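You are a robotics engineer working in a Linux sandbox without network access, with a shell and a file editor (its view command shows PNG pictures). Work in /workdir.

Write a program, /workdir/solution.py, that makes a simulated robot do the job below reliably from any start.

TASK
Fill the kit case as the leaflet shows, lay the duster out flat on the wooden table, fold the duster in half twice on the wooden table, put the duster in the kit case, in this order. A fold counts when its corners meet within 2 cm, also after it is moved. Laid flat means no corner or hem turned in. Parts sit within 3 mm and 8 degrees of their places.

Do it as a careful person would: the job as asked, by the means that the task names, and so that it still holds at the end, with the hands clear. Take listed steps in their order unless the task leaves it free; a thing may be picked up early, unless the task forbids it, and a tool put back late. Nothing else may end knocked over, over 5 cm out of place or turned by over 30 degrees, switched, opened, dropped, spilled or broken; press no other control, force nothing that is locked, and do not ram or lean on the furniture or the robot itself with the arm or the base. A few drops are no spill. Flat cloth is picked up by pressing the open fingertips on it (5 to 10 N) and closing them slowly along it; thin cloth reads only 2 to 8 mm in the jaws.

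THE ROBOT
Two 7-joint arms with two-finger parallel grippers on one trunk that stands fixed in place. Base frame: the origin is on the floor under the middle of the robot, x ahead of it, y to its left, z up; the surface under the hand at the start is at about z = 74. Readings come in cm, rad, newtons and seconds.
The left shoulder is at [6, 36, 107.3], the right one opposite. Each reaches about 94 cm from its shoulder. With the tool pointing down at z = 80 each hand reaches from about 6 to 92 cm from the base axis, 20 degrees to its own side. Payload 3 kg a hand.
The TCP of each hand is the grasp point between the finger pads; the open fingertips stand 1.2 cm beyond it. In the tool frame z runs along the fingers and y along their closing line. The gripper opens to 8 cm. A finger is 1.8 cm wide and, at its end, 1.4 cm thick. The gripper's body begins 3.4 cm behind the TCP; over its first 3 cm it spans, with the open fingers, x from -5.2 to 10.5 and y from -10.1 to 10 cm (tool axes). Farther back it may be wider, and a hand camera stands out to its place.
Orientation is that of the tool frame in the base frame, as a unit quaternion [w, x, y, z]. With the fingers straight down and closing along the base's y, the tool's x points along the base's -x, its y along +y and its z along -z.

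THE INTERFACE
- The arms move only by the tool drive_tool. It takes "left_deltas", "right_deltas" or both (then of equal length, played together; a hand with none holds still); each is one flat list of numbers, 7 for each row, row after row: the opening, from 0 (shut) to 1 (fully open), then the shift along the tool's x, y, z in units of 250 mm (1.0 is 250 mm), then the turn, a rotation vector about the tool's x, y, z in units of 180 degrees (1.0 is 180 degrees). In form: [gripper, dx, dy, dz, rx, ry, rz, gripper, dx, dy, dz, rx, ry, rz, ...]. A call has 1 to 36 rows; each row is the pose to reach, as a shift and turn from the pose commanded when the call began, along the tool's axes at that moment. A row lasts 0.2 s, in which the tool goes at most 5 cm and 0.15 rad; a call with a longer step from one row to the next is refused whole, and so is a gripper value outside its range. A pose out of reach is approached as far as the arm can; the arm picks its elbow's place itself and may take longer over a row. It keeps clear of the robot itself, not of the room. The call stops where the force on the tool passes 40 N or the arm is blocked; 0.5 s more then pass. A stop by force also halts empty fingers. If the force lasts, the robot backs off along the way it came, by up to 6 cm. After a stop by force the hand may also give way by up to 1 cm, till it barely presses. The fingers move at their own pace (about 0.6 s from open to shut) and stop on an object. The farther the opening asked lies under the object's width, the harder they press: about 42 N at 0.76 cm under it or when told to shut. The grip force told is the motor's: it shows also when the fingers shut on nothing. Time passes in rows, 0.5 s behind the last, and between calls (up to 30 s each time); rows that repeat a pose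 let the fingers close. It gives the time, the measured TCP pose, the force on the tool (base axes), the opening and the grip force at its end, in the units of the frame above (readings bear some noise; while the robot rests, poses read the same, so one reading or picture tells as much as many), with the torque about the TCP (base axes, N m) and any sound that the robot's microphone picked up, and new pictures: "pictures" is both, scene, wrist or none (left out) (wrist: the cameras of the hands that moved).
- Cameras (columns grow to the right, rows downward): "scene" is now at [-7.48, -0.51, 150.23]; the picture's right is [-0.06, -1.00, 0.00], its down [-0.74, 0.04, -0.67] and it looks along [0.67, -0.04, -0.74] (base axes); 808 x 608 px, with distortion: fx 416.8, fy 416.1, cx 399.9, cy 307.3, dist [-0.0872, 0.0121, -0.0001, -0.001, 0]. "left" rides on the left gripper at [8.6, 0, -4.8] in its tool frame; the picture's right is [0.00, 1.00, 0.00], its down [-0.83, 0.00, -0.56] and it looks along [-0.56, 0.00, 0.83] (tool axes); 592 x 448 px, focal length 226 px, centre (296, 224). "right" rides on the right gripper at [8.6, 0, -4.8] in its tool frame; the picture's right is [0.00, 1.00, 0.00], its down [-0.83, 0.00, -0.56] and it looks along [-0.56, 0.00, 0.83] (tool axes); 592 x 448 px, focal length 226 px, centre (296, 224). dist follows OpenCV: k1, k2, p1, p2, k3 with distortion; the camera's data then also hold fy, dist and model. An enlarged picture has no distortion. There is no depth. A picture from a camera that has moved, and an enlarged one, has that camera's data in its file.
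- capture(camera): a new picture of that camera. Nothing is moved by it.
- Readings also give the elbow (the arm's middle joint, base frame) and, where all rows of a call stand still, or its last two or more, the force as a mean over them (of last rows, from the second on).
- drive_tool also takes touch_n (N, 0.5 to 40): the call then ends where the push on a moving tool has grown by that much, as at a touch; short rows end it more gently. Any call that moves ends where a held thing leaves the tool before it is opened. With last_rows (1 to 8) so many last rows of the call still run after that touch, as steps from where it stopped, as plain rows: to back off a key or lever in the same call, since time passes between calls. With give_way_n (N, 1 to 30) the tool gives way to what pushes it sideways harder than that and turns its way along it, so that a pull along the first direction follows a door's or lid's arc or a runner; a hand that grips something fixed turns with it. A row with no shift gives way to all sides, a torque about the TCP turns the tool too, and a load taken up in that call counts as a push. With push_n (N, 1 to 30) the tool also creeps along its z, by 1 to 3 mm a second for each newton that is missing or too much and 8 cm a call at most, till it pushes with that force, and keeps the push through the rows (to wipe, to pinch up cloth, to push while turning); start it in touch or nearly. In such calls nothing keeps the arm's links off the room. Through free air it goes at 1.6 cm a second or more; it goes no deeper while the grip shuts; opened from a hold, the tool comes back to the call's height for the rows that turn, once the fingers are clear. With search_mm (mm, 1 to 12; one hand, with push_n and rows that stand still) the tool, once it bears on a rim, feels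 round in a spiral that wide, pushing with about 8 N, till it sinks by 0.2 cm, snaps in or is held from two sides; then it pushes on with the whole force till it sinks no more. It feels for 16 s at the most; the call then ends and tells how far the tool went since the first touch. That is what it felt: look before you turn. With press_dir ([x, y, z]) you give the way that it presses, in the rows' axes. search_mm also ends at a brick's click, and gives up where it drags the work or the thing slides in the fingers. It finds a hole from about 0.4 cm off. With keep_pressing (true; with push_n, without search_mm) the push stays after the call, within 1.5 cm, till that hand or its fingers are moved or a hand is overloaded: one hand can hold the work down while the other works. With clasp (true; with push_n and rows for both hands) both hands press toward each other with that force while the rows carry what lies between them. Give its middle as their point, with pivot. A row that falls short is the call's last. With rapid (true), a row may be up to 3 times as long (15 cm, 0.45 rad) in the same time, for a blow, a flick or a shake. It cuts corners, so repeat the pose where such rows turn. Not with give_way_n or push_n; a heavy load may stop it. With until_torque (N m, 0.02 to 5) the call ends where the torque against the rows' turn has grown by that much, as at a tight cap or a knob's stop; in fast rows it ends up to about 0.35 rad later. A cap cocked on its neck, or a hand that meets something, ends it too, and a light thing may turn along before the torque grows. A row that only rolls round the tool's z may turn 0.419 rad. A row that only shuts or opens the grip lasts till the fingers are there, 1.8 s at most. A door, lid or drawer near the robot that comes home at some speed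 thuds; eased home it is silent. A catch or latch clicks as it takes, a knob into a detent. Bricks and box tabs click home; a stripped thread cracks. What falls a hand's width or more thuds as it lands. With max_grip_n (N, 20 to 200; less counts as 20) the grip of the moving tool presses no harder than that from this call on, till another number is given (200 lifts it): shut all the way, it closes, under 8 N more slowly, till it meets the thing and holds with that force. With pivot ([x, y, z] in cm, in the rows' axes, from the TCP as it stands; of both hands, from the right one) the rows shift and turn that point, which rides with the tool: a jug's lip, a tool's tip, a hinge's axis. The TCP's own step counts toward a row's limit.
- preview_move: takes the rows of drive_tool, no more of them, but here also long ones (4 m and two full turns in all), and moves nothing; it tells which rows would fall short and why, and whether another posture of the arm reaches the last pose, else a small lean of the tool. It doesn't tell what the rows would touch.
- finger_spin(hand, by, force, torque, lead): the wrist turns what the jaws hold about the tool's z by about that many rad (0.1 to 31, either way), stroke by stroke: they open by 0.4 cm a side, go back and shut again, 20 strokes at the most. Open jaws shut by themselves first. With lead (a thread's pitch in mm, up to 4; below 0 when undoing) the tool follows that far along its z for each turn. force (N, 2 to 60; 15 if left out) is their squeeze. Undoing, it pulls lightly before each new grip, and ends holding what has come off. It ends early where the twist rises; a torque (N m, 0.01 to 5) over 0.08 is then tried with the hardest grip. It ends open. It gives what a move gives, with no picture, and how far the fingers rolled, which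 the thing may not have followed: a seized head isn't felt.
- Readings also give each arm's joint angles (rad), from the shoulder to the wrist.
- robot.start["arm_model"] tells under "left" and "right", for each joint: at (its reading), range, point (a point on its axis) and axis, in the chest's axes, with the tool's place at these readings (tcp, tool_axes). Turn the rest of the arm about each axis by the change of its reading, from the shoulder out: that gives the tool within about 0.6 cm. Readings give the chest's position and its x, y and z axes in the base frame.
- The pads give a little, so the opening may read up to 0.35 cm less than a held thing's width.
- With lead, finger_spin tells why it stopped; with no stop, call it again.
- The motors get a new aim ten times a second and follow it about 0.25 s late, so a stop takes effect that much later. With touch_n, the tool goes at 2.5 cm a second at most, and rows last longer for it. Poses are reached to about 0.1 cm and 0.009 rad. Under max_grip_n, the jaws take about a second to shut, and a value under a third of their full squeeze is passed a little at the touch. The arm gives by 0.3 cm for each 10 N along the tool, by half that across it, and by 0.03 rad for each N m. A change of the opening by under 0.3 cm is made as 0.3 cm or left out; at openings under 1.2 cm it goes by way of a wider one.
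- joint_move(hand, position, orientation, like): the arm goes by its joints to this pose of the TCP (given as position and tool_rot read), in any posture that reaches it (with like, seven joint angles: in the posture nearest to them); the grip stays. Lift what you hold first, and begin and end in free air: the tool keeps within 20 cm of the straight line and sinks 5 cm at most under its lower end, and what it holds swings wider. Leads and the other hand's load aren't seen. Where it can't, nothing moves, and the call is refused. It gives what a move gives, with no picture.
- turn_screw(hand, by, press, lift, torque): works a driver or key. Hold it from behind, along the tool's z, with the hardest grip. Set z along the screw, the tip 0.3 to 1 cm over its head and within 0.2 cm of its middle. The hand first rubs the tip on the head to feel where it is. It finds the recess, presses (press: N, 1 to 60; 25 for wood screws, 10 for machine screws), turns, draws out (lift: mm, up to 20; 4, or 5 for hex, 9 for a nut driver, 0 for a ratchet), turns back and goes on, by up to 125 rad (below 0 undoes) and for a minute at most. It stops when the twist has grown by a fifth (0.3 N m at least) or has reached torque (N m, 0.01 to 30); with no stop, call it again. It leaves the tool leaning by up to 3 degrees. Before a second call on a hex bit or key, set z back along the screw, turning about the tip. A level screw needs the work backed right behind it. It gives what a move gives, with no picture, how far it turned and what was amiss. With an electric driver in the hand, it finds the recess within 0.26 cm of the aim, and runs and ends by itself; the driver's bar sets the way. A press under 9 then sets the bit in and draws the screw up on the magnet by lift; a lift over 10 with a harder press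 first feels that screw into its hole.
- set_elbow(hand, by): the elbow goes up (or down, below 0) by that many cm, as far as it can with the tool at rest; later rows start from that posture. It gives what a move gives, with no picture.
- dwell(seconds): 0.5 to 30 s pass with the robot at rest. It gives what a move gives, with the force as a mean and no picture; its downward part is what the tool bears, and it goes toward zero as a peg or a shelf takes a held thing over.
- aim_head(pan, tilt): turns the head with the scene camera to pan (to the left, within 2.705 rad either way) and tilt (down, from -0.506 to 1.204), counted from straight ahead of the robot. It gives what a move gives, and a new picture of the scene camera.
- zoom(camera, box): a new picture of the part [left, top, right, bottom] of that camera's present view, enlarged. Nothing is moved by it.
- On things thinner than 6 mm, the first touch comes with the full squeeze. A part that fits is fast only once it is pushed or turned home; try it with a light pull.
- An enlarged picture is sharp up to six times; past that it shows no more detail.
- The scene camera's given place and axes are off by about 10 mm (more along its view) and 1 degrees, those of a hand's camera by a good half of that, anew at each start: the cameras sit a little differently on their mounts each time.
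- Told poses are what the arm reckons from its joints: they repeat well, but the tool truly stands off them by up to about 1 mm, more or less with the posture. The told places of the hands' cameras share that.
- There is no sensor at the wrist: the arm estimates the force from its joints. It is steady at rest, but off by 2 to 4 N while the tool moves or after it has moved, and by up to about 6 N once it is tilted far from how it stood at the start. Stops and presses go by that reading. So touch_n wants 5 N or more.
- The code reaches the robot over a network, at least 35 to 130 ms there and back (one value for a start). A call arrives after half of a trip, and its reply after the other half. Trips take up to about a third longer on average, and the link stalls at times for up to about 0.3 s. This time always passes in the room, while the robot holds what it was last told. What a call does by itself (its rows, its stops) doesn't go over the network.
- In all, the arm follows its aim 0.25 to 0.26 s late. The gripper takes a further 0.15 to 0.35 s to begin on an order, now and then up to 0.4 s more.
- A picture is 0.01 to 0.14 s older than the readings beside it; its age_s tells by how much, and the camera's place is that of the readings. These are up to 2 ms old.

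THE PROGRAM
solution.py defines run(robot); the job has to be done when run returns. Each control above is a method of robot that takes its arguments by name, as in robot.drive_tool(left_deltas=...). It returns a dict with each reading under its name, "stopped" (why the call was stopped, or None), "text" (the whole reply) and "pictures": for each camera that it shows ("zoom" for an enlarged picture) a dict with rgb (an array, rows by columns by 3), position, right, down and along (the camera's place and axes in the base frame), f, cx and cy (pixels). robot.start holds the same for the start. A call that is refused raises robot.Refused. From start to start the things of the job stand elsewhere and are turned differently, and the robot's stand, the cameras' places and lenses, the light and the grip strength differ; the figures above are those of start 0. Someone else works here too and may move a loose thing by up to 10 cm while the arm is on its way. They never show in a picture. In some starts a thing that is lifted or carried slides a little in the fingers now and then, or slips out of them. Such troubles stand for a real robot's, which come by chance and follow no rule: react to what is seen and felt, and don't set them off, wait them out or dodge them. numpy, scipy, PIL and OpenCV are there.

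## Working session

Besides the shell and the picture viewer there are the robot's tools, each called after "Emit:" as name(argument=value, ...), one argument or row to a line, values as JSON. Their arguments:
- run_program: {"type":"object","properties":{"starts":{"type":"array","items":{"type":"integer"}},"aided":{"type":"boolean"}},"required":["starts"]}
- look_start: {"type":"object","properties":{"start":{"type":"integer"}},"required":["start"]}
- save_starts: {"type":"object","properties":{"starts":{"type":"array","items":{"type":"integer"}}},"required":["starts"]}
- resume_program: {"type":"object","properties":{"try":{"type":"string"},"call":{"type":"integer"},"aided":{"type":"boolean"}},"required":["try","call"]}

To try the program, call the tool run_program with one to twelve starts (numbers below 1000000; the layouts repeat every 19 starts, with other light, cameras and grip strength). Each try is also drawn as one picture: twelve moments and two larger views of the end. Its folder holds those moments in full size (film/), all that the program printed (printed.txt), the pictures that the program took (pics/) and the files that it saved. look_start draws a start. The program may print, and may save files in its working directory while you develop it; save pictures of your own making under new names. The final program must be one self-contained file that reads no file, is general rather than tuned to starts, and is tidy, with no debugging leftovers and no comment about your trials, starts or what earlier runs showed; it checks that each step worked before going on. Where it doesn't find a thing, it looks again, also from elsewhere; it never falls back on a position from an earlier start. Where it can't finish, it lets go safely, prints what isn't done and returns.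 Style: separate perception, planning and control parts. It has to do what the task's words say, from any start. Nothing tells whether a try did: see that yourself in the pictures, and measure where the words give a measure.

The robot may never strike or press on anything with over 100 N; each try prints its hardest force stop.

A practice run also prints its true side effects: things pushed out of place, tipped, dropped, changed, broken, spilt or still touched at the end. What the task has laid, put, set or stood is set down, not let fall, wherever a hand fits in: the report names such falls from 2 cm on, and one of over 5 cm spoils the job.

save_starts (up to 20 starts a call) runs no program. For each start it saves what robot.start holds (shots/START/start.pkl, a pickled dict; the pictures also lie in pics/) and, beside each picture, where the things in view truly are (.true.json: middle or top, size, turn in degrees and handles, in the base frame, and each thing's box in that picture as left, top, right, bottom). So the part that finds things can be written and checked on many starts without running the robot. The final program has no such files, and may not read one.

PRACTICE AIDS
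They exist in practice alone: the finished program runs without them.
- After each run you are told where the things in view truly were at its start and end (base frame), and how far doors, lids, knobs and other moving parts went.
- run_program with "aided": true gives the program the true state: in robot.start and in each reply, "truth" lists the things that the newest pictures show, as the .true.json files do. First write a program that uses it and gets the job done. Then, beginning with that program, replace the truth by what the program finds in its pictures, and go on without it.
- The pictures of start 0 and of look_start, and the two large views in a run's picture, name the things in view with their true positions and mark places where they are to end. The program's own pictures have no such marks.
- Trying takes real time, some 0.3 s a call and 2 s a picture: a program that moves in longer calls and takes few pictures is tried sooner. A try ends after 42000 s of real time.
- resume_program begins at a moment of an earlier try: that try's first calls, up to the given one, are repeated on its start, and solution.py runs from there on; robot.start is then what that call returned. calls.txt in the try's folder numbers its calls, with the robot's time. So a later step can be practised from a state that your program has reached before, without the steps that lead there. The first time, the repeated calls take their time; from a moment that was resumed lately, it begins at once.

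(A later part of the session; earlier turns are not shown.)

```bash
cd /workdir && ls -la src dev && wc -l src/*.py
```

```text
dev:
total 340
drwxr-xr-x  2 agent agent  4096 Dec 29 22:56 .
drwxr-xr-x 11 agent agent  4096 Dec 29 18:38 ..
-rw-r--r--  1 agent agent  2885 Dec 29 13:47 base.py
-rw-r--r--  1 agent agent  1260 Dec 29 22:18 brief.py
-rwxr-xr-x  1 agent agent   203 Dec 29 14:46 build.sh
-rw-r--r--  1 agent agent  1417 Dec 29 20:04 c1.py
-rw-r--r--  1 agent agent   921 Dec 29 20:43 c10.py
-rw-r--r--  1 agent agent  1691 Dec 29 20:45 c11.py
-rw-r--r--  1 agent agent  3324 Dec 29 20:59 c12.py
-rw-r--r--  1 agent agent  2694 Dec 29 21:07 c13.py
-rw-r--r--  1 agent agent  2773 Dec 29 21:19 c14.py
-rw-r--r--  1 agent agent  2002 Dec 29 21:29 c15.py
-rw-r--r--  1 agent agent  1569 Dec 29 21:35 c16.py
-rw-r--r--  1 agent agent  2397 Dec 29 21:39 c17.py
-rw-r--r--  1 agent agent  1902 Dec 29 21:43 c18.py
-rw-r--r--  1 agent agent  1918 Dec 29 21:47 c19.py
-rw-r--r--  1 agent agent  1244 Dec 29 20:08 c2.py
-rw-r--r--  1 agent agent  2676 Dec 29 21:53 c20.py
-rw-r--r--  1 agent agent  2413 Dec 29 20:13 c3.py
-rw-r--r--  1 agent agent  1849 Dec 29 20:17 c4.py
-rw-r--r--  1 agent agent  2444 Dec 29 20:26 c5.py
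-rw-r--r--  1 agent agent  2965 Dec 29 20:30 c6.py
-rw-r--r--  1 agent agent  2225 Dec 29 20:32 c7.py
-rw-r--r--  1 agent agent  1147 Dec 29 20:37 c8.py
-rw-r--r--  1 agent agent  1026 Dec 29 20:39 c9.py
-rw-r--r--  1 agent agent  1213 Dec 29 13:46 cam.py
-rw-r--r--  1 agent agent   640 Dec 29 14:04 crop.py
-rw-r--r--  1 agent agent   702 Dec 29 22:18 d1.py
-rw-r--r--  1 agent agent   981 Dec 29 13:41 e1.py
-rw-r--r--  1 agent agent  1337 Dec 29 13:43 e2.py
-rw-r--r--  1 agent agent   991 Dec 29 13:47 e3.py
-rw-r--r--  1 agent agent  1183 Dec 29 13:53 e4.py
-rw-r--r--  1 agent agent   902 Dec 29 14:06 e5.py
-rw-r--r--  1 agent agent  2193 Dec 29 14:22 e6.py
-rw-r--r--  1 agent agent  4299 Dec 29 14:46 f1.py
-rw-r--r--  1 agent agent  3741 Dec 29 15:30 f2.py
-rw-r--r--  1 agent agent  4954 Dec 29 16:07 f3.py
-rw-r--r--  1 agent agent  1612 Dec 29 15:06 g1.py
-rw-r--r--  1 agent agent  2704 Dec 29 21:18 lab.py
-rwxr-xr-x  1 agent agent   275 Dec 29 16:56 last.sh
-rw-r--r--  1 agent agent 32519 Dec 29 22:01 layouts.pkl
-rw-r--r--  1 agent agent   731 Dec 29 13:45 mont.py
-rw-r--r--  1 agent agent  2435 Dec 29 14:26 mounts.pkl
-rw-r--r--  1 agent agent   884 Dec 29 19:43 pick.py
-rw-r--r--  1 agent agent  3078 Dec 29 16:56 r.py
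-rw-r--r--  1 agent agent   745 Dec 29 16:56 r1.py
-rw-r--r--  1 agent agent   973 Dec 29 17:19 r2.py
-rw-r--r--  1 agent agent  1452 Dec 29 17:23 r3.py
-rw-r--r--  1 agent agent   943 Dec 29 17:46 r4.py
-rw-r--r--  1 agent agent  1293 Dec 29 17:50 r5.py
-rw-r--r--  1 agent agent  1256 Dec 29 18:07 r6.py
-rw-r--r--  1 agent agent  1837 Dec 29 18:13 r7.py
-rw-r--r--  1 agent agent   358 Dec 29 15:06 resume.py
-rw-r--r--  1 agent agent  1501 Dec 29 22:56 s1.py
-rw-r--r--  1 agent agent  3557 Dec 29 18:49 spy.py
-rw-r--r--  1 agent agent   460 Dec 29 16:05 t_bias.py
-rw-r--r--  1 agent agent  1808 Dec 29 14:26 t_cal.py
-rw-r--r--  1 agent agent  1310 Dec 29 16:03 t_corner.py
-rw-r--r--  1 agent agent   951 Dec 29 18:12 t_fold1.py
-rw-r--r--  1 agent agent   823 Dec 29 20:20 t_fold2.py
-rw-r--r--  1 agent agent  1689 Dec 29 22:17 t_folds.py
-rw-r--r--  1 agent agent  3881 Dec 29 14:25 t_layout.py
-rw-r--r--  1 agent agent  1653 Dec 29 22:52 t_lays.py
-rw-r--r--  1 agent agent   778 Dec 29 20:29 t_off.py
-rw-r--r--  1 agent agent   844 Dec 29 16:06 t_pairs.py
-rw-r--r--  1 agent agent  1146 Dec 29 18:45 t_plan.py
-rw-r--r--  1 agent agent  1070 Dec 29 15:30 t_replay.py
-rw-r--r--  1 agent agent  1106 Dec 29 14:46 t_sheet.py
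-rw-r--r--  1 agent agent   993 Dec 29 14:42 t_table.py
-rw-r--r--  1 agent agent   596 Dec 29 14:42 t_table0.py
-rw-r--r--  1 agent agent  1028 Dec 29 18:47 t_why.py
-rw-r--r--  1 agent agent  1015 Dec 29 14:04 tops.py
-rw-r--r--  1 agent agent  2858 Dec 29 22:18 work.py
-rw-r--r--  1 agent agent  8544 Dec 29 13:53 x_cloth.py

src:
total 96
drwxr-xr-x  2 agent agent  4096 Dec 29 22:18 .
drwxr-xr-x 11 agent agent  4096 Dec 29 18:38 ..
-rw-r--r--  1 agent agent  3448 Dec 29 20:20 a_geometry.py
-rw-r--r--  1 agent agent  4867 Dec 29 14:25 b_pictures.py
-rw-r--r--  1 agent agent  6032 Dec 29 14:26 c_case.py
-rw-r--r--  1 agent agent  3483 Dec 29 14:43 d_table.py
-rw-r--r--  1 agent agent  6759 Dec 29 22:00 e_sheet.py
-rw-r--r--  1 agent agent  7493 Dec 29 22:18 g_room.py
-rw-r--r--  1 agent agent 17387 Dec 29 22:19 h_plan_duster.py
-rw-r--r--  1 agent agent  7043 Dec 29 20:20 k_arms.py
-rw-r--r--  1 agent agent  4727 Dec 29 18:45 m_place.py
-rw-r--r--  1 agent agent 10938 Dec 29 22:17 p_duster.py
  110 src/a_geometry.py
  109 src/b_pictures.py
  132 src/c_case.py
   69 src/d_table.py
  141 src/e_sheet.py
  173 src/g_room.py
  321 src/h_plan_duster.py
  146 src/k_arms.py
  100 src/m_place.py
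  223 src/p_duster.py
 1524 total
```

```bash
cd /workdir && cat src/a_geometry.py src/b_pictures.py src/c_case.py
```

```text
"""Fill the cleaning kit, lay the duster flat, fold it twice and put it in the case.

Lengths are in cm, angles in degrees, and places in the robot's base frame.
The file has four parts: geometry, perception, planning and control.
"""
import contextlib
import copy
import itertools

import cv2
import numpy as np
from scipy import ndimage, optimize, spatial
from scipy.spatial.transform import Rotation

# =====================================================================================
# Geometry
# =====================================================================================

TABLE_Z = 74.0
FINGERTIP = 1.2                      # the fingertips' reach beyond the TCP
HANDS = ("left", "right")
SIDE = {"left": 1.0, "right": -1.0}
UP = np.array([0.0, 0.0, 1.0])


def unit(v):
    v = np.asarray(v, float)
    return v / max(np.linalg.norm(v), 1e-9)


def dist(a, b):
    return float(np.linalg.norm(np.asarray(a, float) - np.asarray(b, float)))


def at(point, z):
    """The point with the same x and y at height z."""
    return np.array([point[0], point[1], z], float)


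def bearing(v):
    return float(np.degrees(np.arctan2(v[1], v[0])))


def heading(angle):
    return np.array([np.cos(np.radians(angle)), np.sin(np.radians(angle))])


def perp(v):
    return np.array([-v[1], v[0]], float)


def wrap(angle, period=360.0):
    return (angle + period / 2) % period - period / 2


def about(axis, angle):
    return Rotation.from_rotvec(unit(axis) * np.radians(angle)).as_matrix()


def turn_between(a, b):
    return Rotation.from_matrix(a.T @ b).as_rotvec()


def continued(before, turn):
    """The rotation vector `turn`, told the long way round if that goes on from `before`."""
    return min(turn, turn - 2 * np.pi * unit(turn), key=lambda other: dist(other, before))


class Pose:
    """The place and attitude of a tool.

    With no pitch and roll the fingers point down and the hand's camera looks toward the
    bearing `yaw`; the fingers close across that bearing. A positive pitch leans the hand
    away from its camera's side, and roll leans it along its closing line.
    """
    DOWN = np.diag([-1.0, 1.0, -1.0])

    def __init__(self, position, yaw=0.0, pitch=0.0, roll=0.0):
        self.position = np.array(position, float)
        self.angles = np.array([yaw, pitch, roll], float)
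        self.yaw = float(yaw)
        self.axes = Rotation.from_euler("ZYX", self.angles, degrees=True).as_matrix() @ self.DOWN

    @staticmethod
    def from_axes(position, axes):
        return Pose(position, *Rotation.from_matrix(axes @ Pose.DOWN).as_euler("ZYX", degrees=True))

    @staticmethod
    def read(reply, hand):
        w, x, y, z = reply[hand + "_tool_rot"]
        return Pose.from_axes(reply[hand + "_position"], Rotation.from_quat([x, y, z, w]).as_matrix())

    def moved_to(self, position):
        return Pose(position, *self.angles)

    def shifted(self, shift):
        return self.moved_to(self.position + shift)

    def raised_to(self, z):
        return self.moved_to(at(self.position, z))

    def turned(self, axis, angle):
        return Pose.from_axes(self.position, about(axis, angle) @ self.axes)

    def toward(self, other, share):
        return Pose(self.position + (other.position - self.position) * share,
                    *(self.angles + (other.angles - self.angles) * share))

    def place(self, local):
        return self.position + np.asarray(local, float) @ self.axes.T


# =====================================================================================
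# Perception
# =====================================================================================

class Picture:
    """A picture free of distortion, with the place and axes of its camera."""

    def __init__(self, rgb, position, axes, f, centre):
        self.rgb, self.position, self.axes, self.f, self.centre = rgb, position, axes, f, centre

    @staticmethod
    def read(data):
        axes = Rotation.from_matrix([data["right"], data["down"], data["along"]]).as_matrix()
        return Picture(np.ascontiguousarray(data["rgb"], np.float32),
                       np.array(data["position"], float), axes, data["f"],
                       np.array([data["cx"], data["cy"]]))

    def remounted(self, mount):
        """The same picture from a camera shifted (cm) and turned (rad) along its own axes."""
        return Picture(self.rgb, self.position + mount[:3] @ self.axes,
                       Rotation.from_rotvec(mount[3:6]).as_matrix() @ self.axes,
                       self.f, self.centre)

    def tinted(self, gains):
        return Picture(self.rgb * np.float32(gains), self.position, self.axes, self.f, self.centre)

    @property
    def size(self):
        return np.array(self.rgb.shape[1::-1])

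    def project(self, points):
        seen = (np.asarray(points, float) - self.position) @ self.axes.T
        return self.f * seen[..., :2] / np.maximum(seen[..., 2:], 1e-2) + self.centre

    def rays(self, pixels):
        flat = (np.asarray(pixels, float) - self.centre) / self.f
        return np.concatenate([flat, np.ones_like(flat[..., :1])], -1) @ self.axes

    def on_level(self, pixels, z):
        rays = self.rays(pixels)
        return self.position + rays * (z - self.position[2]) / np.minimum(rays[..., 2:], -1e-6)

    def shows(self, pixels, margin=1.0):
        return np.all((pixels > margin) & (pixels < self.size - margin), axis=-1)

    def sample(self, pixels, image=None):
        where = np.float32(pixels - 0.5)
        return cv2.remap(self.rgb if image is None else image, where[..., 0], where[..., 1],
                         cv2.INTER_LINEAR)

    def box_round(self, points, margin=6):
        pixels = self.project(points)
        low = np.clip(pixels.min(0) - margin, 0, self.size - 16)
        high = np.clip(pixels.max(0) + margin, low + 16, self.size)
        return [int(v) for v in (*low, *high)]


class Plan:
    """A level plane as seen from straight above: rows run along x, columns along y."""

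    def __init__(self, picture, low, high, z, cell):
        self.low, self.cell = np.array(low, float), cell
        x, y = np.meshgrid(np.arange(low[0], high[0], cell), np.arange(low[1], high[1], cell),
                           indexing="ij")
        self.places = np.stack([x, y], -1)
        pixels = picture.project(np.stack([x, y, np.full_like(x, z)], -1))
        self.seen = picture.shows(pixels)
        self.rgb = picture.sample(pixels)


def trace_edges(picture, image, points, normals, reach, signed=True):
    """Finds a model's edges in `image`, within `reach` cm along their normals.

    With `signed`, only steps that rise along the normal count. Returns for each point the
    pixel of the edge, the direction across it, the pixels per cm and the step's strength.
    """
    start = picture.project(points)
    along = (picture.project(points + normals * 0.01) - start) / 0.01
    scale = np.linalg.norm(along, axis=1)
    offsets = np.linspace(-reach, reach, 41)
    pixels = start[:, None] + along[:, None] * offsets[None, :, None]
    profile = picture.sample(pixels, image).reshape(len(points), len(offsets), -1)
    blur = np.clip(0.7 / (np.median(scale) * (offsets[1] - offsets[0])), 0.7, 6)
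    slope = ndimage.gaussian_filter1d(profile, blur, axis=1, order=1, mode="nearest") * blur
    slope = np.maximum(slope[..., 0], 0) if signed else np.linalg.norm(slope, axis=2)
    best = np.argmax(slope * (1 - 0.4 * (offsets / reach) ** 2), axis=1).clip(1, len(offsets) - 2)
    before, peak, after = (slope[np.arange(len(points)), best + k] for k in (-1, 0, 1))
    between = np.clip(0.5 * (after - before) / np.maximum(2 * peak - before - after, 1e-6), -1, 1)
    found = offsets[best] + between * (offsets[1] - offsets[0])
    strength = peak * picture.shows(pixels).all(1) * (np.abs(found) < 0.9 * reach)
    return start + along * found[:, None], along / scale[:, None], scale, strength


def brightness(rgb):
    return rgb.mean(-1)


def blueness(rgb):
    return (rgb[..., 2] - rgb[..., 0]) / (rgb[..., 2] + rgb[..., 0] + 20)


def largest_patch(mask, weight=None):
    labels, count = ndimage.label(mask)
    if count == 0:
        return mask
    sizes = ndimage.sum(mask if weight is None else weight, labels, np.arange(1, count + 1))
    return labels == 1 + np.argmax(sizes)


# The kit case, measured from its middle: x runs from the tray to the rack of sockets.
RACK_Z = TABLE_Z + 4.0
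CASE_HALF = np.array([15.0, 10.8])
RIM_Z = TABLE_Z + 2.6
TRAY_MIDDLE = np.array([-4.3, 0.0])
TRAY_HALF = np.array([10.2, 10.3])
TRAY_Z = TABLE_Z + 0.4
ROW_X = 11.23
HOLES = {"bottle": (8.2, 1.65), "tube": (4.1, 1.25), "tin": (-0.3, 1.95), "brush": (-4.5, 1.0)}
SLOT = (np.array([ROW_X, -8.4]), np.array([2.95, 0.9]))
LABEL = (np.array([7.38, 0.0]), np.array([0.66, 4.5]))
RACK_LOW, RACK_HIGH = np.array([6.3, -10.4]), np.array([14.5, 10.4])


class Case:
    def __init__(self, x, y, yaw):
        self.middle, self.yaw = np.array([x, y]), yaw

    def place(self, local, z=RACK_Z):
        local = np.asarray(local, float)[..., :2]
        flat = self.middle + local @ about(UP, self.yaw)[:2, :2].T
        return np.concatenate([flat, np.full_like(flat[..., :1], z)], -1)

    def local(self, points):
        return (np.asarray(points, float)[..., :2] - self.middle) @ about(UP, self.yaw)[:2, :2]

    def socket(self, name, z=RACK_Z):
        return self.place([ROW_X, HOLES[name][0]] if name in HOLES else SLOT[0], z)

    def rack_corners(self):
        return self.place(list(itertools.product(*zip(RACK_LOW, RACK_HIGH))))

    def edges(self, names):
        """Points on the named sockets' and the label's edges; normals point to the bright side."""
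        points, normals = [], []
        ring = np.array([heading(a) for a in range(0, 360, 10)])
        for name in names:
            if name in HOLES:
                points.append([ROW_X, HOLES[name][0]] + HOLES[name][1] * ring)
                normals.append(ring)
        for (middle, half), sign in [(LABEL, -1)] + [(SLOT, 1)] * ("cartridge" in names):
            for normal in (heading(a) for a in range(0, 360, 90)):
                spread = np.linspace(-0.8, 0.8, 10)[:, None] * perp(normal)
                points.append(middle + (normal + spread) * half)
                normals.append(np.tile(sign * normal, (10, 1)))
        return self.place(np.vstack(points)), Case(0, 0, self.yaw).place(np.vstack(normals), 0)


ALL_SOCKETS = (*HOLES, "cartridge")


def match_rack(picture, low, high, cell, yaws):
    """The case whose rack best matches the picture between `low` and `high`, and the match."""
    plan = Plan(picture, low, high, RACK_Z, cell)
    grey = brightness(plan.rgb)
    best = (-1.0, None)
    for yaw in yaws:
        frame = Case(0, 0, yaw)
        corners = frame.rack_corners()[:, :2]
        origin = corners.min(0)
        spans = (np.arange(a, b, cell) for a, b in zip(origin, corners.max(0)))
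        local = frame.local(np.stack(np.meshgrid(*spans, indexing="ij"), -1))
        model = np.full(local.shape[:2], 0.5, np.float32)
        for y, radius in HOLES.values():
            model[np.linalg.norm(local - [ROW_X, y], axis=-1) < radius] = 0.15
        for (middle, half), shade in ((SLOT, 0.15), (LABEL, 0.7)):
            model[np.all(np.abs(local - middle) < half, axis=-1)] = shade
        inside = np.all((local > RACK_LOW) & (local < RACK_HIGH), axis=-1).astype(np.float32)
        scores = cv2.matchTemplate(grey, model, cv2.TM_CCOEFF_NORMED, mask=inside)
        scores[~np.isfinite(scores) | (scores > 1)] = 0
        if scores.max() > best[0]:
            shift = np.array(np.unravel_index(scores.argmax(), scores.shape)) * cell
            best = (float(scores.max()), Case(*(plan.low + shift - origin), yaw))
    return best[1], best[0]


def edge_misfit(picture, points, traced):
    """How far (cm) the model's points lie from the edges traced for them."""
    pixels, across, scale, strength = traced
    misfit = ((picture.project(points) - pixels) * across).sum(1) / scale
    return misfit[strength > 0.25 * np.percentile(strength, 70)]


def trace_rack(picture, guess):
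    """The edges of the empty rack in a picture whose camera is only roughly known."""
    corners = guess.rack_corners()[:, :2]
    case, score = match_rack(picture, corners.min(0) - 4, corners.max(0) + 4, 0.12, [guess.yaw])
    if score < 0.6:
        return None
    points, normals = case.edges(ALL_SOCKETS)
    grey, mount = brightness(picture.rgb), np.zeros(6)
    for reach in (0.6, 0.3, 0.2):
        traced = trace_edges(picture.remounted(mount), grey, points, normals, reach)
        mount = optimize.least_squares(
            lambda m: np.r_[edge_misfit(picture.remounted(m), points, traced) / 0.02,
                            m / [3, 3, 3, 0.1, 0.1, 0.1]], mount, loss="soft_l1").x
    return traced


def calibrate(views, guess, fixed=False):
    """The camera's mount and the case's place from (picture, traced edges) of several poses.

    With `fixed`, the case is known to stand at `guess`. Also returns the typical misfit in cm.
    """
    start = np.array([*guess.middle, guess.yaw])
    leeway = np.r_[[0.5] * 3, [0.012] * 3, [0.01] * 3 if fixed else [5.0] * 3]

    def misfits(q):
        points = Case(*(start + q[6:])).edges(ALL_SOCKETS)[0]
        return np.concatenate([edge_misfit(picture.remounted(q[:6]), points, traced)
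                               for picture, traced in views])

    q = optimize.least_squares(lambda q: np.r_[misfits(q) / 0.1, q / leeway], np.zeros(9),
                               loss="soft_l1", x_scale=leeway).x
    return q[:6], Case(*(start + q[6:])), float(np.median(np.abs(misfits(q))))


def refine_case(picture, case, names, reach=0.5):
    """The case shifted so that the named empty sockets fit the picture, or None if they don't."""
    grey = brightness(picture.rgb)
    for reach in (reach, 0.25, 0.15):
        points, normals = case.edges(names)
        traced = trace_edges(picture, grey, points, normals, reach)
        if np.count_nonzero(traced[3]) < 25:
            return None
        fit = optimize.least_squares(
            lambda s: edge_misfit(picture, points + np.r_[s, 0], traced) / 0.02, np.zeros(2),
            loss="cauchy")
        case = Case(*(case.middle + fit.x), case.yaw)
    return case if np.median(np.abs(fit.fun)) < 2.5 else None
```

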